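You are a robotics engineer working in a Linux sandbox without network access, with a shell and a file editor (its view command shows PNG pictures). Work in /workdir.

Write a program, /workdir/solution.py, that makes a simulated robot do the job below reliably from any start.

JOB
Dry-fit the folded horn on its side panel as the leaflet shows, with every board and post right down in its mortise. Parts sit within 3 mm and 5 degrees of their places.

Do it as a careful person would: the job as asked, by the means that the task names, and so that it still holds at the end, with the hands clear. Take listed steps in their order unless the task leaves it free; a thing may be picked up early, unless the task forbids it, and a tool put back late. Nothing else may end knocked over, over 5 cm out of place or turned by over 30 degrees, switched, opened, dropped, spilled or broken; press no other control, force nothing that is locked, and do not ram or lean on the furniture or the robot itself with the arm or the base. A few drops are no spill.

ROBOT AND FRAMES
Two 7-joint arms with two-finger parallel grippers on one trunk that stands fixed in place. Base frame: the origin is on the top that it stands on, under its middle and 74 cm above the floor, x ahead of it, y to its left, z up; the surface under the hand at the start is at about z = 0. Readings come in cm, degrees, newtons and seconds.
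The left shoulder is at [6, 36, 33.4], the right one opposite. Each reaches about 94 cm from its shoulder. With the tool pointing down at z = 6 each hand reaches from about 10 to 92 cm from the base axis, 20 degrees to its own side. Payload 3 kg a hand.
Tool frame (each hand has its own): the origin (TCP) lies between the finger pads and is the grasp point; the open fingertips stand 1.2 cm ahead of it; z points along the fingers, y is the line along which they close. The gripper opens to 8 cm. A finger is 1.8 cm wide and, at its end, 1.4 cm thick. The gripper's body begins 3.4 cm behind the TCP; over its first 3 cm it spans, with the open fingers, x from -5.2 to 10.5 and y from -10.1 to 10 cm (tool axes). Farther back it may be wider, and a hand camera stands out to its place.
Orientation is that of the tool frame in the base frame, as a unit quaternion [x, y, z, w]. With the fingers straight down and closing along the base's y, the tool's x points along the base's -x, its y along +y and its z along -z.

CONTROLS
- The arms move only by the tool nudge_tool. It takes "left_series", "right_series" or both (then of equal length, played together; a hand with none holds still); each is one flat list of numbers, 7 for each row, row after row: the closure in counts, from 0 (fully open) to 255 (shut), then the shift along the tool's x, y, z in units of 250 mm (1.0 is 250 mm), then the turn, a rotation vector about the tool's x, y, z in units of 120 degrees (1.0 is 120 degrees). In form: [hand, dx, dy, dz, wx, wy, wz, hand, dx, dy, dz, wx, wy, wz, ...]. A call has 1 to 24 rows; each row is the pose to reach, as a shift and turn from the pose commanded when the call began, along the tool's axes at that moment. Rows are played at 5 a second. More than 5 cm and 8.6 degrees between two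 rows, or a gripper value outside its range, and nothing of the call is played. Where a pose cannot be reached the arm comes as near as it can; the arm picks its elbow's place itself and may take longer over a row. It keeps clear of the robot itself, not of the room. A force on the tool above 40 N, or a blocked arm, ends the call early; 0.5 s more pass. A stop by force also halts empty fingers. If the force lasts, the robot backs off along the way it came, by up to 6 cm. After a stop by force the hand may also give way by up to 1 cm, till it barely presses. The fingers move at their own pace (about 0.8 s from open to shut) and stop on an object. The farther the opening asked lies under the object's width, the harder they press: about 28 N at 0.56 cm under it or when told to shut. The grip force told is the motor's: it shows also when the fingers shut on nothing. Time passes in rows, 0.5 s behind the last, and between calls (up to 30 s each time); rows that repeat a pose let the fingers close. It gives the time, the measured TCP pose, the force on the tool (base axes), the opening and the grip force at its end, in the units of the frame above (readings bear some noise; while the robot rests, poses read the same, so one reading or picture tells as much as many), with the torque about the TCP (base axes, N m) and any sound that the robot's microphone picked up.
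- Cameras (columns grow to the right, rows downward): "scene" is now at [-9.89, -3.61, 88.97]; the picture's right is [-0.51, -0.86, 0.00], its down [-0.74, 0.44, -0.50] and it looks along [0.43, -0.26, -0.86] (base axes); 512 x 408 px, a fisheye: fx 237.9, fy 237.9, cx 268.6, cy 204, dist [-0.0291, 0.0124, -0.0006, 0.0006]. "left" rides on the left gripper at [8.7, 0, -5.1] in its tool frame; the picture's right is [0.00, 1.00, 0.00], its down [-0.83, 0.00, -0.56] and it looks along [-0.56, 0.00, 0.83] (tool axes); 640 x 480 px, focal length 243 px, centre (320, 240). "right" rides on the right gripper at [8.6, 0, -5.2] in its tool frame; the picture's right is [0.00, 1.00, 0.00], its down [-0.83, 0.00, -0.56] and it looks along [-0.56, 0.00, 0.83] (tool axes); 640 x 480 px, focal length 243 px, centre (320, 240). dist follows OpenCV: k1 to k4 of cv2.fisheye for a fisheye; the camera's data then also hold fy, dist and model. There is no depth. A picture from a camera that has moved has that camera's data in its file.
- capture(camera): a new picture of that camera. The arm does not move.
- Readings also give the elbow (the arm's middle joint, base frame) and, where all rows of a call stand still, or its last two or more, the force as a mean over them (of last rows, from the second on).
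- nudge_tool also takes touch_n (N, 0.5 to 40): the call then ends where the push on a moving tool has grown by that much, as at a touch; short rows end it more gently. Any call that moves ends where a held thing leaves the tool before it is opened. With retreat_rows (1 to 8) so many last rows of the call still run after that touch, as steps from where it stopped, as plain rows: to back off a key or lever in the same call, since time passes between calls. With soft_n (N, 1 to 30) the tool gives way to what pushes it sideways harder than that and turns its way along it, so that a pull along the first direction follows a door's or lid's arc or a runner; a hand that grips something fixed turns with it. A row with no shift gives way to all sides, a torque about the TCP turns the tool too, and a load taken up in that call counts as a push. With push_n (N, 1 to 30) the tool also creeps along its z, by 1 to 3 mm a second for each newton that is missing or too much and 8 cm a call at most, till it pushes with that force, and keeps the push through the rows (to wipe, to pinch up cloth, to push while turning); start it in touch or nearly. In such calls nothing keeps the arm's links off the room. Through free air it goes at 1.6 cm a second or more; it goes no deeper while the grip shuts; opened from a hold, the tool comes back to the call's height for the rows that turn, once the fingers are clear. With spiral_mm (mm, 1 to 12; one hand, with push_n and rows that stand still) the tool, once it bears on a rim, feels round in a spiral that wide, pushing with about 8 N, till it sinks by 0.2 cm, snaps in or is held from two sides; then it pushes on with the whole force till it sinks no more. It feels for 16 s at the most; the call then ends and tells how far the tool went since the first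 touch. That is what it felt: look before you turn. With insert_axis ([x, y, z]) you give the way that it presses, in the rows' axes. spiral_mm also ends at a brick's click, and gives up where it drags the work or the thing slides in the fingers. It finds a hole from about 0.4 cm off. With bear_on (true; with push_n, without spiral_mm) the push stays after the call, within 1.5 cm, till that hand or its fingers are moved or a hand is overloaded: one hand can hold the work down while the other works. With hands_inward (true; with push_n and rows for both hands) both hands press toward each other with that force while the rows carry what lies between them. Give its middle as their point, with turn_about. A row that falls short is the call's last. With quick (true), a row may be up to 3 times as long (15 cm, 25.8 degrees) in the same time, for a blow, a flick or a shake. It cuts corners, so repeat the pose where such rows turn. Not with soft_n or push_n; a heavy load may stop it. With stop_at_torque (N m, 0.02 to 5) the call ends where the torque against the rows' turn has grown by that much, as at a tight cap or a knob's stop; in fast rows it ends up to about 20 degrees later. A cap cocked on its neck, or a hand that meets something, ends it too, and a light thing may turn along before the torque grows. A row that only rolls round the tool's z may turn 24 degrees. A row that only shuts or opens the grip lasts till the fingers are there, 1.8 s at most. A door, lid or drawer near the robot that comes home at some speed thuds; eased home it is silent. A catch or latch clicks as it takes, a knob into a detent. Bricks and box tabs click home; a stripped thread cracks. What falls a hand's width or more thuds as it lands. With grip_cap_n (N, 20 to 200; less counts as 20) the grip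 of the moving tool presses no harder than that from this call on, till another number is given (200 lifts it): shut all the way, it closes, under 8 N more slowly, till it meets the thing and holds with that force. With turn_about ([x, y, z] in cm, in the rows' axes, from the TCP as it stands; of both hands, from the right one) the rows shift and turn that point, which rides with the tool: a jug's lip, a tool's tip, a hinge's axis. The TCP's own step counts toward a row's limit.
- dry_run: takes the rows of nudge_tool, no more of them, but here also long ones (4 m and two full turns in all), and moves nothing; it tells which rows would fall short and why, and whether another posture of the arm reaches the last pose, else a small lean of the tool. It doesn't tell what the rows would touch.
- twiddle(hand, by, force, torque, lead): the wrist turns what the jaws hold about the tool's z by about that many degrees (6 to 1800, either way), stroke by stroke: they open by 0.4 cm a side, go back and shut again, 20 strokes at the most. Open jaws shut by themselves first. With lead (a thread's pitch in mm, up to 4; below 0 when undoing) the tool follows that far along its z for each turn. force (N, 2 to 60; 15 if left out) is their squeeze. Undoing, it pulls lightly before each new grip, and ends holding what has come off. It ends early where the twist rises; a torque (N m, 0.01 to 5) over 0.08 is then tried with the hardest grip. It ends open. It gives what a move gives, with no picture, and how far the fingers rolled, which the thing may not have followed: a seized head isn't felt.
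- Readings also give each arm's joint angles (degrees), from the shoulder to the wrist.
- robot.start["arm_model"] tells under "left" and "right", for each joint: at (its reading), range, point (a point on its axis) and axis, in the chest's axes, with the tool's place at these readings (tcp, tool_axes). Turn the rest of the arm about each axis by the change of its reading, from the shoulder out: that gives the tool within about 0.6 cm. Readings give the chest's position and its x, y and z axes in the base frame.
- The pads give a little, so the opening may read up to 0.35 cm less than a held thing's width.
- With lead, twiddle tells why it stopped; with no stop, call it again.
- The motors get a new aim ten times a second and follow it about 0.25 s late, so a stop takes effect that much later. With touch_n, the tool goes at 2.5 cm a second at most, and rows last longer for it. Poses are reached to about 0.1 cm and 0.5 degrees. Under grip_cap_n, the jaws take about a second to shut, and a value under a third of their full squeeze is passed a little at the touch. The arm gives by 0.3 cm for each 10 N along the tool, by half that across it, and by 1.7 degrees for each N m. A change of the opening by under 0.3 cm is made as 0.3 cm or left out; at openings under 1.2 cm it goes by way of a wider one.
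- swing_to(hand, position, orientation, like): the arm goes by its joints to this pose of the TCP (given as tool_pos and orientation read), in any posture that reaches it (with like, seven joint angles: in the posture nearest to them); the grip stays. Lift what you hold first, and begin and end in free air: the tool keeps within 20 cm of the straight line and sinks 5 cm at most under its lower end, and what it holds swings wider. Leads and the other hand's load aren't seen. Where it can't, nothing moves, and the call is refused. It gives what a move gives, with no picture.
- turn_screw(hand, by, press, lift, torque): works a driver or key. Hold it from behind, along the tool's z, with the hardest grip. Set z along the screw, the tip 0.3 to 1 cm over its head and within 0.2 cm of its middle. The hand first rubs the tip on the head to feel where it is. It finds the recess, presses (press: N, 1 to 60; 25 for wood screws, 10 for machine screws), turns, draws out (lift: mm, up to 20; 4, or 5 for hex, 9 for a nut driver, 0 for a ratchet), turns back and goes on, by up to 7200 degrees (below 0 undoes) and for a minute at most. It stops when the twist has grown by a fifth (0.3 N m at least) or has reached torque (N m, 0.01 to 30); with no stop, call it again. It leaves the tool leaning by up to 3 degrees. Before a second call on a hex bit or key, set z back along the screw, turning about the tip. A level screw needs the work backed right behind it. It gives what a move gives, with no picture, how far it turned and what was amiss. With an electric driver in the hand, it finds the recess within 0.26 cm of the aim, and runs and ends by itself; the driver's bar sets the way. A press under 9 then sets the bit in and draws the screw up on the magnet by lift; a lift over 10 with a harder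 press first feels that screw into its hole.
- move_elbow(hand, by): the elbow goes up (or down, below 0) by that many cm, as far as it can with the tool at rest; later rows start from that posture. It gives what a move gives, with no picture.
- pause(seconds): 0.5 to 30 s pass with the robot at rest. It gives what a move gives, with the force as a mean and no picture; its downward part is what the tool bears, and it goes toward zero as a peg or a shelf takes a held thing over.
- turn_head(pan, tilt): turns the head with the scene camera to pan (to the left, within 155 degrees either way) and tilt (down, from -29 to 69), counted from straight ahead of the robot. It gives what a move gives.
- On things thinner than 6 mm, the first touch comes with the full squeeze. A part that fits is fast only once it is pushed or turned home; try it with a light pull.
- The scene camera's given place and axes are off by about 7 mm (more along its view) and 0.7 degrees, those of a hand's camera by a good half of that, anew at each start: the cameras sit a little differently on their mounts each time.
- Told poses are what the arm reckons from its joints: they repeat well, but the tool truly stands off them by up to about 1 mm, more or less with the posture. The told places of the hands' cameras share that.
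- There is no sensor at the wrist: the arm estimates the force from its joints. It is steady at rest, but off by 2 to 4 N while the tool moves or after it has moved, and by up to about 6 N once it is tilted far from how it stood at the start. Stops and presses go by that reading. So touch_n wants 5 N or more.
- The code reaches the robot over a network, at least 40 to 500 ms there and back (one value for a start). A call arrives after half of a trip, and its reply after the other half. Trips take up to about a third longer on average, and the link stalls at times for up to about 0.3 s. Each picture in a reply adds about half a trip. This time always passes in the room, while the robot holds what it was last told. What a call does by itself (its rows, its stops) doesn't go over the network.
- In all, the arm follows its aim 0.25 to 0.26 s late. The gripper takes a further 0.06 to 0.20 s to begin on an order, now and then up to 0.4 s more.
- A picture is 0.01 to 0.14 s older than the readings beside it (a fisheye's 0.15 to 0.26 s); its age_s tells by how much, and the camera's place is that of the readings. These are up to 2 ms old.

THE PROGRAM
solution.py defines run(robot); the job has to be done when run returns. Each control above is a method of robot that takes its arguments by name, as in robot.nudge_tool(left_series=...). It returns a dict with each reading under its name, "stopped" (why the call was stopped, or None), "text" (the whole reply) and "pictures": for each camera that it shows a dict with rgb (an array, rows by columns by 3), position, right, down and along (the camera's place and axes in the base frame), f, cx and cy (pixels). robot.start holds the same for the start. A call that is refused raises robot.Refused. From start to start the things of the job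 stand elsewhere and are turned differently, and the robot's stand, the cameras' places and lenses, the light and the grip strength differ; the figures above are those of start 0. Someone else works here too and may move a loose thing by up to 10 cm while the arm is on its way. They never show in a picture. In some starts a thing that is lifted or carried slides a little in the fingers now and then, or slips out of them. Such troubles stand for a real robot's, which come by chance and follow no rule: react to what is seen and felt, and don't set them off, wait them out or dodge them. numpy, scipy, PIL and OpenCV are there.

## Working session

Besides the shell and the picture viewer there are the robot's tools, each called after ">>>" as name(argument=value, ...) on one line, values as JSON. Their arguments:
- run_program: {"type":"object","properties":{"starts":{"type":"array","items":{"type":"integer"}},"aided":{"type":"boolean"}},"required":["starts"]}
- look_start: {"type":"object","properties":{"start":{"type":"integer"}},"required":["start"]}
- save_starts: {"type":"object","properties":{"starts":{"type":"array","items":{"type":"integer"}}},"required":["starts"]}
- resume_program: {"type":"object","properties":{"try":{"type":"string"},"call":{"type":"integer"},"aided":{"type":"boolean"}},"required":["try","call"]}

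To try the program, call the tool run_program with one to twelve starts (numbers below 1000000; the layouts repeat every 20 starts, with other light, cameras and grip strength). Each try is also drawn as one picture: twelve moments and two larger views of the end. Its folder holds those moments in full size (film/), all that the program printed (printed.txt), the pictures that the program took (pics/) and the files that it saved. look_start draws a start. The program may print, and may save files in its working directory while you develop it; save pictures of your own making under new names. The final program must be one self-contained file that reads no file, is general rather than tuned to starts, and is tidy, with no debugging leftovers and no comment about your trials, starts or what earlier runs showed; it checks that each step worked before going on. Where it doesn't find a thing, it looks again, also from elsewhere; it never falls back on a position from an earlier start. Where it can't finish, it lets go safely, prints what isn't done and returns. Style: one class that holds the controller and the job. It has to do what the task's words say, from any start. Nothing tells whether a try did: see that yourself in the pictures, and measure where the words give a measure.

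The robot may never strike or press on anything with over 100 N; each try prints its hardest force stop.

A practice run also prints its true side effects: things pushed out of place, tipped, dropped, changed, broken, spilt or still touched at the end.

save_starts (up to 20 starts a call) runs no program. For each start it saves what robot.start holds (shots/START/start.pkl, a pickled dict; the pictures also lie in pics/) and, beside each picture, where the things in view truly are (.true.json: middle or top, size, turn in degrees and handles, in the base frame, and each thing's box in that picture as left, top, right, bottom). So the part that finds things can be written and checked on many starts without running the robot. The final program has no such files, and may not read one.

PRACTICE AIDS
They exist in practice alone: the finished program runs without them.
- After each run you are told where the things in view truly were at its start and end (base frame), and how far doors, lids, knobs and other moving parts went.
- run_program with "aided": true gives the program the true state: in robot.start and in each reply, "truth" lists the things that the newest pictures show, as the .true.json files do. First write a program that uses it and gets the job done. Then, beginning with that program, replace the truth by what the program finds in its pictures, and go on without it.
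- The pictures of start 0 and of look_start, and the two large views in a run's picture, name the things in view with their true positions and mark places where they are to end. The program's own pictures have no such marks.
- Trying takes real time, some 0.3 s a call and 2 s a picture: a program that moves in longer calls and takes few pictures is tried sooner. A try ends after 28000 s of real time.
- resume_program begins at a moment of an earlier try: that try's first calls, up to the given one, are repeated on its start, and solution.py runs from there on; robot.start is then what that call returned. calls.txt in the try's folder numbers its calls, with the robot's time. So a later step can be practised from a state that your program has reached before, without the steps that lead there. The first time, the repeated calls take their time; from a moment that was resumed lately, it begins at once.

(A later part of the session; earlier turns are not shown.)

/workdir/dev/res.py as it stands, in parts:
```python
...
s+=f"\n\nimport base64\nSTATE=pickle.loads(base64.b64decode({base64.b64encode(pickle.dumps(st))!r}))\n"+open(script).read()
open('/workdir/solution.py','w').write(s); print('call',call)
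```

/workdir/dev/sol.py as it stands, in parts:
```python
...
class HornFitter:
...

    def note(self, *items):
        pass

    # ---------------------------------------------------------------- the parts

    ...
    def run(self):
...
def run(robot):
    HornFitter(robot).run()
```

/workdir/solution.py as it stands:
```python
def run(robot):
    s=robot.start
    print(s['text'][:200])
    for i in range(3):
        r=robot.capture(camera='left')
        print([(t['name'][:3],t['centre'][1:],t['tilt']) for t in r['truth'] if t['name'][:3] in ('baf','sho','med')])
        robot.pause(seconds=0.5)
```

```bash
cd /workdir/dev; sed -n 800,1190p sol.py
```

```text
            for contour in cv2.findContours(mask, cv2.RETR_EXTERNAL, cv2.CHAIN_APPROX_NONE)[0]:
                points = contour[:, 0] * pitch - half + middle
                axes = np.linalg.svd(points - points.mean(0), full_matrices=False)[2]
                low, high = (points @ axes.T).min(0), (points @ axes.T).max(0)
                length, width = high - low
                pose = frame(*(low + high) / 2 @ axes, RACK_FLOOR, np.degrees(np.arctan2(axes[0, 1], axes[0, 0])))
                if cues is spots and length < 3.5 and width > 1.2:
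                    yield "post", pose
                for name, full in LENGTHS.items():
                    if cues is bars and name != "post" and width < 1.6 and -1.0 < full - length < 4.5:
                        yield from ((name, pose @ frame(share * (full - length))) for share in (0, -0.5, 0.5))

    def guesses(self, views):
        """Possible poses of the missing parts in views of one area, each with a score."""
        found = [(1.0, name, pose) for name, pose in self.rack_guesses(views)]
        for edge, length, eye in self.straight_edges(views):
            for name in self.missing():
                poses, scores = self.post_guesses(views, edge, length, eye) if name == "post" else self.board_guesses(views, name, edge, length)
                if len(poses) and max(scores) > 0.38:
                    found.append((max(scores), name, poses[np.argmax(scores)]))
        return found

    def has_room(self, part):
        points = apply(part.pose, self.bulk(part.name, 0.5))
        return self.intrusion(points) < 4 and points[:, 2].min() > -PANEL_SIZE[2] - 0.4 and not self.hits(points, -0.1, part)

    def missing(self):
        return Counter(name for name, _ in STEPS) - Counter(part.name for part in self.parts)

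    def look_around(self, hand, x, y, stations):
        self.engage(hand)
        self.opening[hand] = FULL_OPENING
        poses = [self.viewpoint(hand, x + forward, y + aside, z, 0, tilt) for forward, aside, z, tilt in stations]
        return [self.prepare(self.look(hand)) for pose in poses if pose is not None and self.travel(hand, pose)]

    def take_stock(self, stations, x=0.0):
        """Find where every part is now: first where it was, then anywhere over the racks and the panel."""
        first, second = sorted(HANDS, key=self.parked.get)
        areas = [self.look_around(hand, x, np.sign(self.arms[hand].shoulder[1]) * y, stations)
                 for hand, y in ((first, 29), (first, 0), (second, 29))]
        self.find_parts([views for views in areas if len(views) > 1])

    @staticmethod
    def nearest_views(part, areas, count=4):
        middle = (part.pose @ MIDDLE)[:2, 3]
        return sorted(itertools.chain(*areas), key=lambda view: norm(view.eye[:2, 3] - middle))[:count]

    def find_parts(self, areas):
        """Keep the parts that the views show unmoved, and search the views for the others."""
        guesses, stayed = [], []
        for part in self.parts:
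            pose, share = self.locate(part, self.nearest_views(part, areas), (0.2, 0.2, 0.15, 0.7, 0.5, 1.5))
            moved = numbers(inv(part.pose) @ pose @ frame(z=HEIGHT))[:4] - (0, 0, HEIGHT, 0)
            self.note("check", part.name, moved, share)
            if share > 0.5 and not part.stray and (np.abs(moved) < (0.45, 0.4, 0.3, 3)).all():
                stayed.append(part)
            else:
                guesses.append((2.0, part.name, pose))
                self.last_feet[part.name] = part.pose[:2, 3]
        self.parts = stayed
        for views in areas if self.missing() else ():
            guesses += self.guesses(views)
        guesses = [Part(name, pose) for _, name, pose in sorted(guesses, key=lambda guess: -guess[0])]
        shares = {}
        for enough in (0.78, 0.78, 0.7, 0.62, 0.52):
            guesses = [guess for guess in guesses if guess.name in self.missing() and self.has_room(guess)]
            shares = {guess: share for guess, share in shares.items() if guess in guesses and share > 0.3}
            fresh = []
            for guess in guesses:
                rivals = [other for other in fresh if other.name == guess.name]
                if (guess not in shares and len(rivals) < 2 + 2 * self.missing()[guess.name]
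                        and all(norm(((guess.pose - other.pose) @ MIDDLE)[:3, 3]) > 0.5 for other in rivals)):
                    fresh.append(guess)
            for guess in fresh + list(shares):
                guess.pose, shares[guess] = self.locate(guess, self.nearest_views(guess, areas), (0.5, 0.5, 0.5, 3, 1.5, 4), (4, 3, 2))
            for guess in sorted(shares, key=shares.get, reverse=True):
                if shares[guess] > enough and guess.name in self.missing() and self.has_room(guess):
                    self.note("found", guess.name, numbers(guess.pose @ MIDDLE), shares[guess])
                    self.parts.append(self.settle(guess, self.nearest_views(guess, areas, 8)))
            guesses = [guess for guess in guesses if shares.get(guess, 1.0) > 0.3 and guess not in self.parts]

    def settle(self, part, views):
        """Turn a found part's frame the right way up, and tell whether it stands in its mortise, stands in a rack or has strayed.

        A part that has toppled points away from where its foot last was.
        """
        away = (part.pose @ MIDDLE)[:2, 3] - self.last_feet.get(part.name, 0.0)
        if (part.pose[2, 2] if lean(part.pose) < 60 else away @ part.pose[:2, 2]) < 0:
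            part.pose = turned(part.pose, 0, 0, 0, 0, 0, 180)
        if part.name == "post":
            x, y, z = part.pose[:3, 2]
            bearing, angle = np.degrees([np.arctan2(x, -y), np.arctan2(np.hypot(x, y), z)])
            part.pose = frame(*(part.pose @ MIDDLE)[:3, 3], bearing, 0, angle) @ inv(MIDDLE)
        if part.pose[2, 1] < 0:
            part.pose = turned(part.pose, 0, 0, 0, 180)
        if part.name == "baffle":
            self.find_opening(part, views)
        if lean(part.pose) < 4.5:
            x, y, z, yaw = numbers(part.pose @ frame(z=HEIGHT))[:4]
            part.pose = frame(x, y, z - HEIGHT, yaw * (part.name != "post"))
            for step, flip in itertools.product(self.open_steps(), self.flips(part)):
                seat = self.seat_pose(step) @ frame(yaw=flip)
                *shift, turn = np.abs(numbers(inv(seat) @ part.pose)[:4])
                if STEPS[step][0] == part.name and np.less(shift, (0.45, 0.45, 0.3)).all() and (turn < 3 or part.name == "post"):
                    part.pose, part.seat, part.stray = seat, step, False
                    break
            if abs(y) > PANEL_SIZE[1] / 2 + 5 and self.ground(part.pose[:3, 3]) > part.pose[2, 3] + 0.27:
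                part.pose, part.stray = at_height(part.pose, RACK_FLOOR), False
                if all(norm((slot.pose - part.pose)[:2, 3]) > 3 or slot.name != part.name for slot in self.slots):
                    self.slots.append(Part(part.name, part.pose))
        return part

    def inspect(self, part, hand, turn):
        """Look at a standing part from above, with both its ends in the picture; again from elsewhere if that shows too little."""
        for tilts, aside in (((25, 20, 15, 10, 0), 0.0), ((15, 25, 0), 3.0), ((15, 25, 0), -3.0)):
            tools = (aloft(self.panel[hand] @ part.pose @ frame(0, aside, 9) @ self.grasp_pose(turn, offset, tilt))
                     for offset in (0, 2, -2, 4, -4) for tilt in tilts)
            tool = next((tool for tool in tools if self.reachable(hand, tool)), None)
            if tool is not None and self.travel(hand, tool):
                pose, share = self.locate(part, [self.look(hand)], (0.3, 0.3, 0.05, 1.0))
                self.note("inspect", part.name, hand, numbers(inv(part.pose) @ pose), share)
                if share > (0.4 if part.name == "post" else 0.5):
                    return pose
        raise Astray

    def find_opening(self, part, views):
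        """See at which end of the baffle the rim of its opening shows, if one of the views tells."""
        ring, clearest = self.circle(0, 0, 0, BAFFLE_HOLE[1], 32)[:, :3], 0.22
        for view in views:
            sight = (inv(part.pose @ MIDDLE) @ view.eye)[:3, 3]
            rims = np.array([apply(part.pose @ frame(end * BAFFLE_HOLE[0], np.sign(sight[1]) * THICKNESS / 2, HEIGHT / 2, roll=90), ring)
                             for end in (1, -1)])
            shown = ~self.out_of_sight(view, rims, part)
            if abs(sight[1]) > 0.4 * norm(sight) and shown.sum(1).min() >= 9:
                ahead, behind = (self.support(view, rims, np.roll(rims, -1, 1)) * shown).sum(1) / shown.sum(1)
                self.note("opening", shown.sum(1), ahead, behind)
                if max(ahead, behind) > 0.42 and abs(ahead - behind) > clearest:
                    part.opening, clearest = int(np.sign(ahead - behind)), abs(ahead - behind)

    def face_baffle(self, part):
        """Look at the standing baffle's faces till its opening has been seen."""
        hand = min(HANDS, key=lambda hand: self.polar(hand, (self.panel[hand] @ part.pose)[:3, 3])[0])
        x, y, _, yaw = numbers(part.pose)[:4]
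        inward = np.sign(-part.pose[:2, 1] @ (x, y))
        for side, (turn, distance, z) in itertools.product((inward, -inward), ((90, 5, 17), (60, 5, 17), (120, 5, 17), (30, 7, 18), (150, 7, 18))):
            pose = None if part.opening else self.viewpoint(hand, *apply(part.pose, (0, side * distance, 0))[:2], z, yaw - side * turn, 0)
            if pose is not None:
                self.engage(hand)
                self.opening[hand] = FULL_OPENING
                if self.travel(hand, pose):
                    self.find_opening(part, [self.prepare(self.look(hand))])

    def in_hand(self, part, hand, view, expected, spread, last=(0, 0), drops=()):
        """How a carried part has shifted and swung from where it is expected in the tool's frame, and the share of its edges found.

        last is the drop and the swing seen before, and drops are others to try.
        """
        others = self.neighbours(part, inv(self.panel[hand]) @ view.tool @ expected)

        def cameras(p):
            return [inv(view.tool @ self.slid(expected, *p)) @ view.camera]

        def match(drop):
            camera = cameras((0, 0, drop, 0, last[1]))[0]
            edges = self.part_edges(part.name, camera[:3, 3])
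            points, pixels, _, found = self.trace(view, camera, edges[edges[:, 2] > HEIGHT - TENON - 0.1], 4)
            misses = norm(pixels - self.project(view, camera, points), axis=1)
            return (found * np.exp(-misses / 3)).sum() / max(len(points), 25)

        fits = [self.fit([view], cameras, lambda eye: self.part_edges(part.name, eye, others), spread, (5, 3, 2),
                         np.array([0, 0, drop, 0, last[1]])) for drop in [last[0]] + sorted(drops, key=match)[-3:]]
        change, share = max(fits, key=lambda fit: fit[1] + 0.08 * (abs(fit[0][2] - last[0]) < 0.3) - (fit[0][2] > 0.4))
        self.note("in hand", change, share)
        return change, share

    @staticmethod
    def slid(pose, *change):
        """A part's pose in the tool after a change about the fingers: y is their closing line and z the part's height."""
        pinch = frame(*numbers(inv(pose) @ DOWN)[:4])
        return pose @ pinch @ frame(*change) @ inv(pinch)

    # ---------------------------------------------------------------- planning

    @staticmethod
    def grasp_pose(turn, offset=0.0, tilt=0.0, depth=0.0):
        """The tool in a part's frame: `offset` from the middle toward the camera's side, which `tilt` raises."""
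        return frame(z=HEIGHT - depth, yaw=turn) @ frame(-offset, pitch=tilt) @ DOWN

    @staticmethod
    @functools.cache
    def bulk(name, trim=0.0):
        """Points spread through a part, up to `trim` from its ends, its top and its foot."""
        half = max(LENGTHS[name] / 2 - trim, 0.3)
        return np.array(list(itertools.product(np.linspace(-half, half, 2 + int(half / 0.45)), (-0.3, 0.3),
                                               np.linspace(trim, HEIGHT - trim, 9))))

    @staticmethod
    def girth(name):
        return 2 * POST_RADIUS if name == "post" else THICKNESS

    @staticmethod
    def ground(points):
        """The height of the bench, or of what is fixed to it, under each point (panel frame)."""
        return np.max([np.where((np.abs(points[..., :2] - middle) < half).all(-1), top, -PANEL_SIZE[2])
                       for middle, half, top in PLATFORMS], 0)

    def touches(self, points, part, margin):
        """Whether any of the points (panel frame) comes within the margin of a part."""
        local = apply(inv(part.pose), points)
        if part.name == "post":
            local[:, 0], local[:, 1] = norm(local[:, :2], axis=1) * 0.72, 0
        return any(((local > low) & (local < high)).all(1).any() for low, high in self.solids(part.name, margin))

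    def hits(self, points, margin, but):
        return any(self.touches(points, part, margin) for part in self.parts if part is not but)

    def free_above(self, part, pose):
        """Whether the part can be lifted straight up from this pose, or lowered into it."""
        points = apply(pose, self.bulk(part.name, 0.45))
        return not self.hits(np.vstack([points + (0, 0, lift) for lift in np.arange(0.6, 10, 1.1)]), 0.2, part)

    @staticmethod
    def fingers(opening):
        return FINGERS + np.sign(FINGERS) * (0, opening / 2, 0)

    def gripper_fits(self, part, tool, opening, short=0.0):
        """Whether the gripper at this pose (panel frame) keeps off everything else; its fingers may stop `short` of their depth."""
        body, fingers = apply(tool, BODY), apply(tool @ frame(z=-short), self.fingers(opening))
        body = body[body[:, 2] < max(apply(other.pose, self.bulk(other.name))[:, 2].max() for other in self.parts) + 1]
        return not (self.hits(fingers, 0.06, part) or self.hits(body, 0.3, part)
                    or (fingers[:, 2] < self.ground(fingers)).any() or (body[:, 2] < self.ground(body) + 0.8).any())

    def room_to_open(self, part, pose, grasp):
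        """The widest opening with which the gripper takes or leaves a part at this pose without touching anything."""
        if self.touches(apply(part.pose @ grasp, UNDERSIDE), part, 0.3):
            return None
        openings = (self.girth(part.name) + 2 * gap for gap in FINGER_GAPS)
        return next((opening for opening in openings if self.gripper_fits(part, pose @ grasp, opening)), None)

    def can_carry(self, hand, start, goal, load):
        """Whether the arm gets from start to goal with a load (points in the tool's frame), clear of both arms and the wall."""
        path = self.route(hand, aloft(start), aloft(goal), load)
        swept = np.vstack([apply(pose, load) for pose in path])
        return (all(norm(swept[:, :2] - arm.shoulder, axis=1).min() > 12 for arm in self.arms.values())
                and self.intrusion(apply(inv(self.panel[hand]), swept)) < 1 and all(self.reachable(hand, pose) for pose in path[::4]))

    def plans(self, part, source, target, hands=HANDS, allowed=lambda grasp: True):
        """Ways to carry a part from source to target (panel frame), the most comfortable first."""
        name, ends = part.name, (source, target)
        if not all(self.free_above(part, pose) for pose in ends):
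            return
        if name == "post":
            turns, flips, offsets = range(0, 360, 30), range(0, 360, 30), (0,)
        else:
            turns, flips = (0, 180), (0, 180) if self.in_rack(target) else self.flips(part)
            offsets = [s for s in np.arange(-4, 4.1, 0.5) if abs(s) <= LENGTHS[name] / 2 - SHOULDER + 0.25]

        @functools.cache
        def strain(hand, end, turn, offset, tilt):
            tool = self.panel[hand] @ ends[end] @ self.grasp_pose(turn, offset, tilt)
            radius = self.polar(hand, tool[:3, 3])[0]
            if not 27.5 - 0.25 * tilt < radius < 81:
                return np.inf
            sight = np.linspace((inv(self.panel[hand]) @ tool @ self.mount[hand])[:3, 3] - (0, 0, 2.7), ends[end][:3, 3] + (0, 0, TENON), 30)
            blind = name == "post" and self.hits(sight, 0.5, part)
            return abs(self.wrist_roll(hand, tool)) / 150 + max(0, radius - 72) / 4 + 3 * blind

        @functools.cache
        def within_reach(hand, end, *how):
            tool = self.panel[hand] @ ends[end] @ self.grasp_pose(*how, 2.2)
            return self.reachable(hand, tool) and self.reachable(hand, aloft(tool))

        @functools.cache
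        def opening(end, *how):
            grasp = self.grasp_pose(*how)
            return (end or allowed(grasp)) and self.room_to_open(part, ends[end], grasp)

        options = []
        for hand, turn, flip, offset, tilt in itertools.product(hands, turns, flips, offsets, (0, 10, 15, 20, 25)):
            ways = (0, turn, offset, tilt), (1, (turn + flip) % 360, offset, tilt)
            swing = abs((numbers(inv(source) @ target)[3] + flip + 180) % 360 - 180)
            cost = (sum(strain(hand, *way) for way in ways) + tilt / 6 + abs(offset) * (0.4 + LENGTHS[name] / 25)
                    + swing / 60 + 0.5 * self.parked[hand])
            if cost < np.inf:
                options += [(cost + 4 * (GRIP_DEPTHS[0] - depth), hand, flip, depth, ways) for depth in GRIP_DEPTHS]
        for cost, hand, flip, depth, ways in sorted(options):
            if not all(within_reach(hand, *way) and opening(*way, depth) for way in ways):
                continue
            grasp, seat = self.grasp_pose(*ways[0][1:], depth), target @ frame(yaw=flip)
            if self.can_carry(hand, *(self.panel[hand] @ pose @ grasp for pose in (source, seat)), apply(inv(grasp), self.corners(name))):
                yield SimpleNamespace(hand=hand, grasp=grasp, turn=ways[0][1], depth=depth, seat=seat, cost=cost,
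                                      openings=[opening(*way, depth) for way in ways],
                                      how=(ways[0][1], flip, *ways[0][2:], depth))

    @staticmethod
    def corners(name):
        half = max(LENGTHS[name] / 2, POST_RADIUS)
        return np.array([(x, 0, z) for x in np.linspace(-half, half, 5) for z in (0, HEIGHT)])

    @staticmethod
    def seat_pose(step):
        x, y, turn = STEPS[step][1]
        return frame(x, y, -TENON, turn)

    @staticmethod
    def in_rack(pose):
        return pose[2, 3] < (RACK_FLOOR - TENON) / 2

    @staticmethod
    def flips(part):
        """The turns with which a part may go into its mortise."""
        return {1: (0,), -1: (180,), 0: ()}[part.opening] if part.name == "baffle" else (0, 180)

    def open_steps(self):
        return [step for step in range(len(STEPS)) if all(part.seat != step for part in self.parts)]

    def slots_for(self, name):
        """The racks' slots that are large enough for a part, the snuggest first."""
        return [slot.pose for slot in sorted(self.slots, key=lambda slot: LENGTHS[slot.name])
                if (slot.name == "post") == (name == "post") and LENGTHS[slot.name] >= LENGTHS[name]]

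    def itinerary(self, step):
        """The part to take from a rack for this step and the moves that get it to its mortise, or None."""
        name, target = STEPS[step][0], self.seat_pose(step)
        waiting = [part for part in self.parts if part.name == name and part.seat is None and not part.stray]
        twins = [self.seat_pose(other) for other in self.open_steps() if other != step and STEPS[other][0] == name]
        choices = []
        for part in waiting:
            plan = next(self.plans(part, part.pose, target), None)
            if plan:
                rest = [next(self.plans(twin, twin.pose, seat), None)
                        for twin, seat in zip([twin for twin in waiting if twin is not part], twins)]
                choices.append((plan.cost + sum(other.cost if other else 20 for other in rest), part, [plan]))
        for part, slot in itertools.product([] if choices else waiting, self.slots_for(name)):
            for first in itertools.islice(self.plans(part, part.pose, slot), 4):
                second = next(self.plans(part, first.seat, target), None)
                if second:
                    choices.append((first.cost + second.cost, part, [first, second]))
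        return min(choices, key=lambda choice: choice[0])[1:] if choices else None

    # ---------------------------------------------------------------- handling

    def close_in(self, part, plan):
        """Slide the fingers over a part's top and shut them; tell whether they have it."""
        hand, pose = plan.hand, self.panel[plan.hand] @ part.pose
        tool, up = pose @ plan.grasp, pose[:3, 2]
        if (self.move(hand, [raised(tool, plan.depth + back, up) for back in (8, 4, 2)])
                and self.move(hand, [raised(tool, plan.depth, up)], step=0.5, touch_n=10)):
            self.grip(hand, plan.openings[0])
            if self.move(hand, [tool], step=0.5, touch_n=12):
                self.grip(hand, 0.0)
                if self.holds(hand, self.girth(part.name)):
                    return True
        self.withdraw(hand, plan.openings[0], up)
        return False

    def take_up(self, part, hand):
        """Note how the part sits in the shut fingers; for one from a rack, the rack's floor tells more than the picture."""
        view = self.look(hand)
        felt = inv(view.tool) @ self.panel[hand] @ part.pose
        spread, trust = ((0.1, 0.2, 0.4, 1.0, 2.0), (0, 1, 1, 1, 1)) if part.stray else ((0.05, 0.1, 0.1, 0.5, 0.3), (0, 1, 0, 1, 0))
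        change, _ = self.in_hand(part, hand, view, felt, spread)
        felt, seen = self.slid(felt, *change * trust * (1, 1, 1, part.name != "post", 1)), self.slid(felt, *change)
        self.load = SimpleNamespace(part=part, hand=hand, felt=felt, seen=seen, pose=felt, drop=0.0, swing=0.0)

    def take(self, part, plan):
        """Grip a standing part."""
        self.engage(plan.hand)
        self.opening[plan.hand] = self.girth(part.name) + 2 * FINGER_GAPS[0]
        part.pose = at_height(self.inspect(part, plan.hand, plan.turn), part.pose[2, 3])
        if not self.close_in(part, plan):
            raise Astray
        self.take_up(part, plan.hand)

    def held_pose(self):
        return inv(self.panel[self.load.hand]) @ self.tool(self.load.hand) @ self.load.pose

    def check_load(self):
        """See that the part is still in the fingers, and follow it where it has slid or swung."""
        load = self.load
        part, held = load.part, self.held_pose()
        if self.width(load.hand) < self.girth(part.name) / 2:
            part.pose, self.load = held, None
            raise Astray
        view = load.view = self.look(load.hand)
        (_, _, drop, _, swing), share = self.in_hand(part, load.hand, view, load.seen, (0.04, 0.03, 2.0, 0.2, 3.0),
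                                                     (load.drop, load.swing), np.arange(-3.6, 0.1, 0.15))
        if part.name == "post" and self.out_of_sight(view, apply(held, [(0, 0, 1)]), part).any():
            swing = load.swing
        if share > 0.25:
            load.drop, load.swing = drop * (max(abs(drop), -load.drop) > 0.15), swing * (abs(swing) > 0.9)
```

```bash
cd /workdir/dev; sed -n 1190,1593p sol.py
```

```text
            load.drop, load.swing = drop * (max(abs(drop), -load.drop) > 0.15), swing * (abs(swing) > 0.9)
            load.pose = self.slid(load.felt, 0, 0, load.drop, 0, load.swing)
        return swing * np.sign(load.pose[1, 1])

    def sight_mortise(self, seat):
        """Where the hand has to take its load to meet this mortise, by the panel's edges in the last picture."""
        view, part, held, spot = self.load.view, self.load.part, inv(self.held_pose()), frame(*seat[:2, 3])

        def bare_edges(eye):
            edges = self.panel_edges(eye)
            points = edges[:, :3] + (0, 0, 0.1)
            covered = self.blocked(apply(held, eye), apply(held, points), self.solids(part.name, 0.3))
            return edges[~covered & ~self.out_of_sight(view, points, part)]

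        def shift(p):
            return spot @ frame(*p) @ inv(spot)

        change, share = self.fit([view], lambda p: [inv(shift(p)) @ view.eye], bare_edges, (0.15, 0.15, 0.03, 0.1), (3, 2))
        self.note("mortise", change, share)
        return frame(*change[:2]) @ seat if share > 0.6 and not self.in_rack(seat) else seat

    def side_step(self, part, seat):
        """A shift that keeps the part off its neighbours on the way down to its seat."""
        points = apply(seat, self.bulk(part.name, 0.15))
        shifts = (0, 0, 0), (-0.7, 0, 0), (0.7, 0, 0), (0, 0.7, 0), (0, -0.7, 0)
        return next((shift for shift in shifts if not self.hits(points + shift, 0.55, part)), shifts[0])

    def fly(self, goal, foot):
        """Lift the held part over everything else, carry it to the goal and lower it till its foot is 3 cm over the panel."""
        load = self.load
        hand, outline = load.hand, apply(load.pose, self.corners(load.part.name))
        if not self.move(hand, [raised(self.aim[hand], 4.5)], step=0.6, rest=0):
            return False
        height = self.panel[hand][2, 3] + HEIGHT - TENON + SLIDE_ROOM + goal[2, 3] - foot
        over_start, over_goal = at_height(self.aim[hand], max(height, self.aim[hand][2, 3])), at_height(goal, height)
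        rows = (self.rows(self.aim[hand], [over_start], 4.8) + [over_start]
                + self.rows(over_start, self.route(hand, over_start, over_goal, outline), 4.8, 8.3) + [over_goal]
                + self.rows(over_goal, [raised(goal, TENON + 3.0)], 4.8))
        return self.cruise(hand, rows + rows[-1:])

    def bring(self, seat):
        """Take the held part to its seat, till its foot is just above the rim; returns the seat as it was seen from there."""
        load = self.load
        hand, panel = load.hand, self.panel[load.hand]
        aside = frame(*panel[:3, :3] @ self.side_step(load.part, seat))
        for _ in range(3):
            arrived = self.fly(aside @ panel @ seat @ inv(load.pose), (panel @ seat)[2, 3])
            self.check_load()
            if arrived:
                break
        else:
            raise Unfinished(f"the way of the {load.part.name} is blocked")
        seat = self.sight_mortise(seat)
        for _ in range(3):
            tool = panel @ seat @ inv(load.pose)
            arrived = self.move(hand, [raised(aside @ tool, TENON + 0.9), raised(tool, TENON + 0.4)], step=0.5, touch_n=12)
            self.check_load()
            if arrived:
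                break
        return seat

    def insert(self, seat):
        """Feel the tenon into its slot and press it home; returns how high its foot came to stand, or None."""
        load = self.load
        hand, way, in_rack = load.hand, 1, self.in_rack(seat)
        seat, roomy = self.panel[hand] @ seat, in_rack and load.part.name != "post"
        for along, across in sorted(TRIALS, key=lambda trial: roomy and trial[0] != 0 and trial[1] == 0):
            aim = seat @ frame(way * along, across)
            self.move(hand, [raised(aim @ inv(load.pose), TENON + 0.3)], step=0.3, rest=2)
            lag = 0.7 * numbers(inv(aim) @ self.tool(hand) @ load.pose)
            tool = aim @ frame(-lag[0], -lag[1], 0, -lag[3]) @ inv(load.pose)
            self.move(hand, [raised(tool, TENON + 0.15)])
            self.move(hand, [raised(tool, -0.45)], step=0.15, rest=3, touch_n=22)
            pitch = self.check_load()
            height = (inv(seat) @ self.tool(hand) @ load.pose)[2, 3]
            self.note("insert", way * along, across, numbers(inv(seat) @ self.tool(hand) @ load.pose), self.reading[hand + "_wrist_force"])
            if height < 0.22:
                return height
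            if (along, across) == TRIALS[0] and pitch < 0:
                way = -1
            self.move(hand, [raised(self.tool(hand), TENON + 0.5)], step=0.3)
            self.check_load()
            if abs(load.swing) > 5 and not in_rack and not load.part.stray:
                break
        return None

    def withdraw(self, hand, opening, way=(0, 0, 1)):
        """Open the fingers where they are and draw them clear."""
        self.move(hand, [self.tool(hand)])
        self.grip(hand, opening)
        if self.load and self.load.hand == hand:
            self.load = None
        self.move(hand, [raised(self.aim[hand], 4.5, way)], step=0.6, rest=0)
        self.move(hand, [aloft(raised(self.aim[hand], 3, way))], rest=0)

    def put(self, plan):
        """Set the held part into the plan's slot or mortise and see that it stands; one that won't go in is put back."""
        part, hand = self.load.part, plan.hand
        self.note("plan", part.name, hand, plan.how)
        height = self.insert(self.bring(plan.seat))
        if height is None and not part.stray:
            self.insert(self.bring(part.pose))
        self.withdraw(hand, plan.openings[1 if height is not None or part.stray else 0])
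        if height is None:
            raise Astray
        in_rack = self.in_rack(plan.seat)
        part.pose, part.stray = raised(plan.seat, min(height, 0.0) * in_rack), False
        part.seat = None if in_rack else self.open_steps()[0]
        if np.abs(numbers(inv(part.pose) @ self.inspect(part, hand, plan.turn))[:3]).max() > 0.45:
            raise Astray

    # ---------------------------------------------------------------- strays

    def untried(self, part, how):
        """Whether this way of handling a part has not yet been tried often enough where it lies."""
        return sum(how == other and norm((pose - part.pose)[:3] @ MIDDLE[:, 3]) < 0.8 for other, pose in self.tried) < self.patience

    def targets(self, part):
        """Where a stray part can go: its mortise if its turn has come, or a rack."""
        step = self.open_steps()[0]
        return [self.seat_pose(step)] * (STEPS[step][0] == part.name) + self.slots_for(part.name)

    def carry(self, part, plan):
        self.take(part, plan)
        self.put(plan)

    def carries(self, part):
        """Ways to carry off a stray part that can be gripped by its top as it stands."""
        if lean(part.pose) < 50 and (part.name == "post" or part.pose[2, 1] < 0.08):
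            for target in self.targets(part):
                for plan in itertools.islice(self.plans(part, part.pose, target), 12):
                    how = "take", plan.hand, plan.turn, round(plan.grasp[0, 3] / 2)
                    if self.untried(part, how):
                        yield how, functools.partial(self.carry, part, plan)

    def pinches(self, part, pose):
        """Ways to pinch a part that lies at this pose by its edges, and to hold it up for the other hand."""
        name, spots = part.name, []
        tips = 0.1 - self.girth(name) / 2
        if name == "post":
            spots = [(frame(0, 0, 1.9, roll) @ frame(y=tips, roll=-90) @ frame(z=0.9 * np.sin(np.radians(abs(roll))), yaw=90), 2 * POST_RADIUS, 180)
                     for roll in (0, 20, -20)]
        else:
            spots = [(frame(end * (LENGTHS[name] / 2 - 0.85), tips, HEIGHT / 2, roll=-90), HEIGHT - 2 * TENON, turn)
                     for end in (1, -1) for turn in (0, 180)]
            if LENGTHS[name] < FULL_OPENING:
                spots.append((frame(0, tips, 1.9, roll=-90) @ frame(yaw=90), LENGTHS[name], 180))
        if not self.free_above(part, pose):
            return
        hands = sorted(HANDS, key=lambda hand: self.polar(hand, (self.panel[hand] @ pose)[:3, 3])[0])
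        for flip, tilt, (spot, width, turn) in itertools.product((0, 180), (0, 12, -12, 24, -24), spots):
            lying, opening = turned(pose, 0, 0, 0, 0, flip), min(FULL_OPENING, width + 1.0)
            grasp = spot @ frame(pitch=tilt) @ frame(z=1.2 + 0.9 * np.tan(np.radians(abs(tilt))), yaw=turn) @ DOWN
            for hand in hands if self.gripper_fits(part, lying @ grasp, opening, 0.35) else ():
                tool = self.panel[hand] @ lying @ grasp
                for x, y in itertools.product((16, 11, 21), (10, 0)) if self.reachable(hand, tool) and self.reachable(hand, aloft(tool)) else ():
                    air = frame(self.panel[hand][0, 3] + x, y, HAND_OVER_HEIGHT, 180 * (hand == "right"), 0, 45) @ inv(MIDDLE)
                    if self.reachable(hand, air @ grasp) and self.can_carry(hand, tool, air @ grasp, apply(inv(grasp), self.corners(name))):
                        yield SimpleNamespace(hand=hand, lying=lying, flip=flip, grasp=grasp, width=width, opening=opening,
                                              air=inv(self.panel[hand]) @ air)

    def passes(self, part):
        """Ways to pinch a lying part up with one hand and pass it to the other, which sets it down upright."""
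        for pinch in self.pinches(part, part.pose) if lean(part.pose) > 50 else ():
            how = "pinch", pinch.hand, *np.round((pinch.lying @ pinch.grasp)[:2, 3] / 3), *np.round((pinch.lying @ pinch.grasp)[:2, 0])
            giver = KDTree(apply(pinch.grasp, np.vstack([BODY, self.fingers(pinch.width)])))

            def apart(grasp):
                return giver.query(apply(grasp, np.vstack([BODY[::3], self.fingers(3.0)])), distance_upper_bound=1.9)[0].min() > 1.9

            known, part.opening = part.opening, part.opening * (-1 if pinch.flip else 1)
            plans = (next(self.plans(part, pinch.air, target, [self.other(pinch.hand)], apart), None) for target in self.targets(part))
            plan = next(filter(None, plans), None) if self.untried(part, how) else None
            part.opening = known
            if plan:
                yield how, functools.partial(self.pass_on, part, pinch, plan)

    def pass_on(self, part, pinch, plan):
        self.pinch_up(part, pinch)
        self.take_over(part, pinch, plan)
        self.put(plan)

    def pinch_up(self, part, pinch):
        hand = pinch.hand
        self.note("pinch", part.name, hand, pinch.flip, numbers(pinch.lying @ pinch.grasp @ DOWN))
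        self.engage(hand)
        self.opening[hand], part.pose, part.opening = FULL_OPENING, pinch.lying, part.opening * (-1 if pinch.flip else 1)
        x, y, z = (part.pose @ pinch.grasp)[:3, 3]
        yaw = numbers(part.pose @ pinch.grasp @ DOWN)[3]
        poses = [self.viewpoint(hand, *apply(frame(x, y, yaw=yaw), (0, aside, 0))[:2], max(z + 10, 13), yaw, 10) for aside in (4, -4, 0)]
        views = [self.look(hand) for pose in poses if pose is not None and self.travel(hand, pose)]
        spread = (0.3, 0.01, 0.3, 0, 0, 1) if part.name == "post" else (0.3, 0.3, 0.3, 1.5, 1.5, 2)
        pose, share = self.locate(part, views, spread) if views else (part.pose, 0)
        self.note("near", numbers(inv(part.pose) @ pose), share)
        if share < 0.45:
            raise Astray
        part.pose = pinch.lying = pose
        tool, up = self.panel[hand] @ pose @ pinch.grasp, (self.panel[hand] @ pose)[:3, 1]
        self.opening[hand] = pinch.opening
        above = raised(tool, self.girth(part.name) + 0.7, up)
        self.travel(hand, at_height(above, self.aim[hand][2, 3]))
        if self.move(hand, [above], step=0.5, rest=2, touch_n=10):
            tool = frame(*0.7 * (self.aim[hand] - self.tool(hand))[:3, 3]) @ tool
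            self.move(hand, [raised(tool, self.girth(part.name) + 0.3, up)])
            self.move(hand, [raised(tool, -0.35, up)], step=0.2, rest=2, touch_n=8)
        short = (self.tool(hand) - tool)[:3, 3] @ up
        if short < 0.45:
            self.move(hand, [self.tool(hand)])
            self.grip(hand, 0.0)
        self.note("pinched", short, self.width(hand))
        if short >= 0.45 or not self.holds(hand, pinch.width):
            self.withdraw(hand, pinch.opening)
            raise Astray
        held = inv(self.tool(hand)) @ self.panel[hand] @ pose
        self.load = SimpleNamespace(part=part, hand=hand, pose=held)
        self.move(hand, [raised(self.aim[hand], 8)], step=0.6)
        if self.holds(hand, pinch.width):
            self.travel(hand, self.panel[hand] @ pinch.air @ inv(held), CARRY_HEIGHT + 3, apply(held, self.corners(part.name)), 3.0)
        part.pose = inv(self.panel[hand]) @ self.tool(hand) @ held
        if not self.holds(hand, pinch.width):
            self.load = None
            raise Astray

    def take_over(self, part, pinch, plan):
        """Grip a part that the other hand holds up; if that fails, it is laid down again."""
        hand, giver = plan.hand, pinch.hand
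        self.opening[hand], self.parked[hand] = FULL_OPENING / 2, False
        poses = (self.panel[hand] @ part.pose @ frame(0, aside, 11) @ self.grasp_pose(plan.turn, offset, tilt)
                 for offset, tilt in ((0, 15), (0, 0), (3, 15), (-3, 0)) for aside in (-5, 0, -2.5))
        poses = itertools.islice((pose for pose in poses if self.reachable(hand, pose)), 2)
        views = [self.look(hand) for pose in poses if self.travel(hand, pose)]
        held = part.pose
        sags = [Part(part.name, held @ pinch.grasp @ frame(pitch=sag) @ inv(pinch.grasp)) for sag in range(-12, 13, 3)]
        self.parts.remove(part)
        fits = [self.locate(sag, views, (0.4, 0.4, 0.3, 2, 1.5, 1), (8, 5, 3, 2)) for sag in sags] if views else [(held, 0)]
        self.parts.append(part)
        part.pose, share = max(fits, key=lambda fit: fit[1])
        self.note("in air", numbers(inv(held) @ part.pose), share)
        if share > 0.4 and self.close_in(part, plan):
            self.withdraw(giver, pinch.opening, (self.panel[giver] @ part.pose)[:3, 1])
            self.park(giver)
            self.take_up(part, hand)
            return
        self.park(hand)
        tool = self.panel[giver] @ pinch.lying @ inv(self.load.pose)
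        self.travel(giver, raised(tool, 8), CARRY_HEIGHT + 3, apply(self.load.pose, self.corners(part.name)), 3.0)
        self.move(giver, [tool], step=0.5, touch_n=8)
        self.withdraw(giver, pinch.opening)
        raise Astray

    def tippings(self, part):
        """Ways to straddle the top of a leaning board and tip it up about its foot."""
        x, y, z, yaw, pitch, roll = numbers(part.pose)
        if part.name == "post" or not 4.5 < roll < 50:
            return
        opening = (THICKNESS + 1.2 * np.sin(np.radians(roll))) / np.cos(np.radians(roll)) + 0.9
        upright, reach = frame(x, y, z - THICKNESS / 2 * np.sin(np.radians(roll)), yaw, pitch), LENGTHS[part.name] / 2 - 0.5
        for offset, turn in itertools.product(sorted(np.linspace(-reach, reach, 15), key=abs), (0, 180)):
            grasp, how = self.grasp_pose(turn, offset, 0, TENON * (abs(offset) > reach - 1.5)), ("tip", round(abs(offset) / 3))
            point = grasp[:3, 3] - (0, 0, 0.5)
            tools = [frame(*apply(frame(x, y, z, yaw, pitch, roll * share), point) - apply(upright, point)) @ upright @ grasp
                     for share in (1, 0.67, 0.33)] + [upright @ grasp]
            if self.untried(part, how) and all(self.gripper_fits(part, tool, opening) for tool in tools):
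                for hand in sorted(HANDS, key=self.parked.get):
                    if all(self.reachable(hand, self.panel[hand] @ tool) for tool in (tools[0], tools[-1], raised(tools[0], 10))):
                        yield how, functools.partial(self.tip_up, hand, [self.panel[hand] @ tool for tool in tools], opening)

    def tip_up(self, hand, tools, opening):
        self.engage(hand)
        self.opening[hand] = opening
        if (self.travel(hand, raised(tools[0], 3), CARRY_HEIGHT) and self.move(hand, tools[:1], step=0.4, touch_n=10)
                and self.move(hand, tools[1:] + [raised(tools[-1], -0.5)], step=0.25, rest=3, touch_n=12)):
            self.grip(hand, 0.0)
            self.move(hand, [raised(tools[-1], -0.75)], step=0.1, rest=2, touch_n=8)
        self.withdraw(hand, opening)

    def drags(self, part):
        """Ways to draw a lying board with the fingertips to where it can be pinched."""
        if part.name == "post" or lean(part.pose) < 50 or not self.free_above(part, part.pose):
            return
        points = apply(part.pose, self.bulk(part.name, 0.45))
        rim = points[np.isin(self.bulk(part.name, 0.45)[:, 2], (0.45, HEIGHT - 0.45))]
        for distance, bearing in itertools.product((3, 5, 8, 12, 18), range(0, 360, 45)):
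            way = frame(yaw=bearing)[:3, 0]
            steps = [way * step for step in np.arange(1, distance + 1.1, 1.0)]
            if (not self.untried(part, ("drag", bearing))
                    or any(self.hits(points + step + (0, 0, 0.5), 0.1, part) or self.intrusion(points + step) > 1
                           or (self.ground(rim + step) > np.maximum(rim[:, 2] + 0.3, self.ground(rim))).any() for step in steps)
                    or not next(self.pinches(part, raised(part.pose, distance, way)), None)):
                continue
            for (x, z), tilt, turn in itertools.product(((0, 0), (0, 2), (0, -2), (2.5, 0), (-2.5, 0), (0, 3.2), (0, -3.2)), (0, 15), range(0, 360, 45)):
                tip = apply(part.pose, (x, THICKNESS / 2, HEIGHT / 2 + z))
                tools = [frame(*tip + step, turn, tilt) @ frame(z=1.5) @ DOWN for step in (0, steps[len(steps) // 2], steps[-1])]
                for hand in sorted(HANDS, key=self.parked.get) if all(self.gripper_fits(part, tool, 0.0) for tool in tools) else ():
                    if all(self.reachable(hand, self.panel[hand] @ tool) for tool in tools + [raised(tools[0], 15)]):
                        yield ("drag", bearing), functools.partial(self.drag, hand, self.panel[hand] @ tools[0], self.panel[hand][:3, :3] @ steps[-1])

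    def drag(self, hand, start, shift):
        self.engage(hand)
        self.opening[hand] = 0.0
        if self.travel(hand, raised(start, 9), CARRY_HEIGHT):
            self.move(hand, [raised(start, -1.5)], step=0.5, touch_n=7)
            self.move(hand, [frame(*shift) @ self.aim[hand]], step=max(0.3, norm(shift) / 22), push_n=10)
            self.aim[hand] = self.tool(hand)
        self.withdraw(hand, 0.0)

    def remedy(self, strays):
        """The least tried thing that brings one of the strays nearer to its place: the part, a name for it and the deed."""
        for self.patience, ways, part in itertools.product((1, 2), (self.carries, self.passes, self.tippings, self.drags), strays):
            for how, deed in ways(part):
                return part, how, deed
        return None

    def make_room(self, strays):
        """Put the parts that were fitted last back into the racks, if they are what keeps the hands from a stray."""
        seated = sorted((part for part in self.parts if part.seat is not None), key=lambda part: -part.seat)
        places, moves, helps = [(part.pose, part.seat) for part in seated], [], False
        for part in seated:
            plan = next((plan for slot in self.slots_for(part.name) for plan in self.plans(part, part.pose, slot)), None)
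            if helps or not plan:
                break
            moves.append((part, plan))
            part.pose, part.seat = plan.seat, None
            helps = bool(self.remedy(strays))
        for part, place in zip(seated, places):
            part.pose, part.seat = place
        for part, plan in moves if helps else ():
            self.note("MAKE ROOM", part.name)
            self.carry(part, plan)
        return helps

    # ---------------------------------------------------------------- the job

    def do_step(self):
        """Take the next step's part from its rack to its mortise, if there is a way."""
        step = self.open_steps()[0]
        for part in self.parts:
            if part.name == STEPS[step][0] == "baffle" and not part.stray:
                self.face_baffle(part)
        part, plans = self.itinerary(step) or (None, [])
        for plan in plans:
            self.carry(part, plan)
        return bool(plans)

    def tidy(self):
        """Do one thing that brings a stray part nearer to its place, if there is one."""
        strays = sorted((part for part in self.parts if part.stray), key=lambda part: -(part.pose @ MIDDLE)[2, 3])
        remedy = self.remedy(strays)
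        if not remedy:
            return bool(strays) and self.make_room(strays)
        part, how, deed = remedy
        self.note("REMEDY", part.name, how)
        self.tried.append((how, part.pose))
        deed()
        return True

    def assemble(self):
        """Go through the steps, and take stock after each mishap and at the end."""
        further_looks = [(STATIONS[1], 0.0), (STATIONS[0], -8.0), (STATIONS[0], 8.0), (STATIONS[1], 0.0)]
        self.take_stock(STATIONS[0])
        for _ in range(MOST_MOVES):
            if not self.open_steps():
                return
            try:
                if not self.tidy():
                    if not (self.missing() and further_looks) and self.do_step():
                        if self.open_steps():
                            continue
                    elif further_looks:
                        self.take_stock(*further_looks.pop(0))
                        continue
                    else:
                        break
            except Astray:
                self.note("ASTRAY")
                for hand in HANDS:
                    if not self.parked[hand]:
                        self.move(hand, [aloft(self.aim[hand])], step=1.0, touch_n=12)
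            self.take_stock(STATIONS[0])
        raise Unfinished("no way was found to go on" + "".join(f", the {name} is not in sight" for name in self.missing()))

    def let_go(self):
        """Set down whatever is still held, and take both hands away."""
        if self.load:
            hand = self.load.hand
            self.move(hand, [at_height(self.aim[hand], 2.0)], step=0.5, touch_n=8)
            self.withdraw(hand, min(FULL_OPENING, self.width(hand) + 2 * FINGER_GAPS[-1]))
        for hand in HANDS:
            self.park(hand)

    def run(self):
        try:
            rough = self.find_panel()
            for hand in sorted(HANDS, key=self.parked.get):
                self.calibrate(hand, rough)
            self.assemble()
            print("All boards and posts are down in their mortises.")
        except (Unfinished, self.robot.Refused) as trouble:
            print(f"Stopped: {trouble}. Not fitted: {', '.join(STEPS[step][0] for step in self.open_steps())}.")
        self.let_go()


def run(robot):
    HornFitter(robot).run()
```

```bash
cd /workdir/dev; cat > clean.py <<'EOF'
import re, subprocess, sys
s = open('/workdir/dev/sol.py').read()
s = s.replace('''    def note(self, *items):
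        pass

''', '')
s = re.sub(r'^ *self\.note\(.*\)\n', '', s, flags=re.M)
s = s.replace(''' for way in ways],
                                      how=(ways[0][1], flip, *ways[0][2:], depth))''', ' for way in ways])')
assert 'note(' not in s and 'plan.how' not in s and 'how=(' not in s
open('/workdir/solution.py', 'w').write(s)
print(subprocess.run([sys.executable, '-c', 'import solution; print("clean built")'], cwd='/workdir', capture_output=True, text=True))
EOF
python3 clean.py; python3 -m pyflakes /workdir/solution.py 2>&1 | head; wc /workdir/solution.py
```

```text
python3.13: No module named pyflakes
 1573 10436 87502 /workdir/solution.py
```

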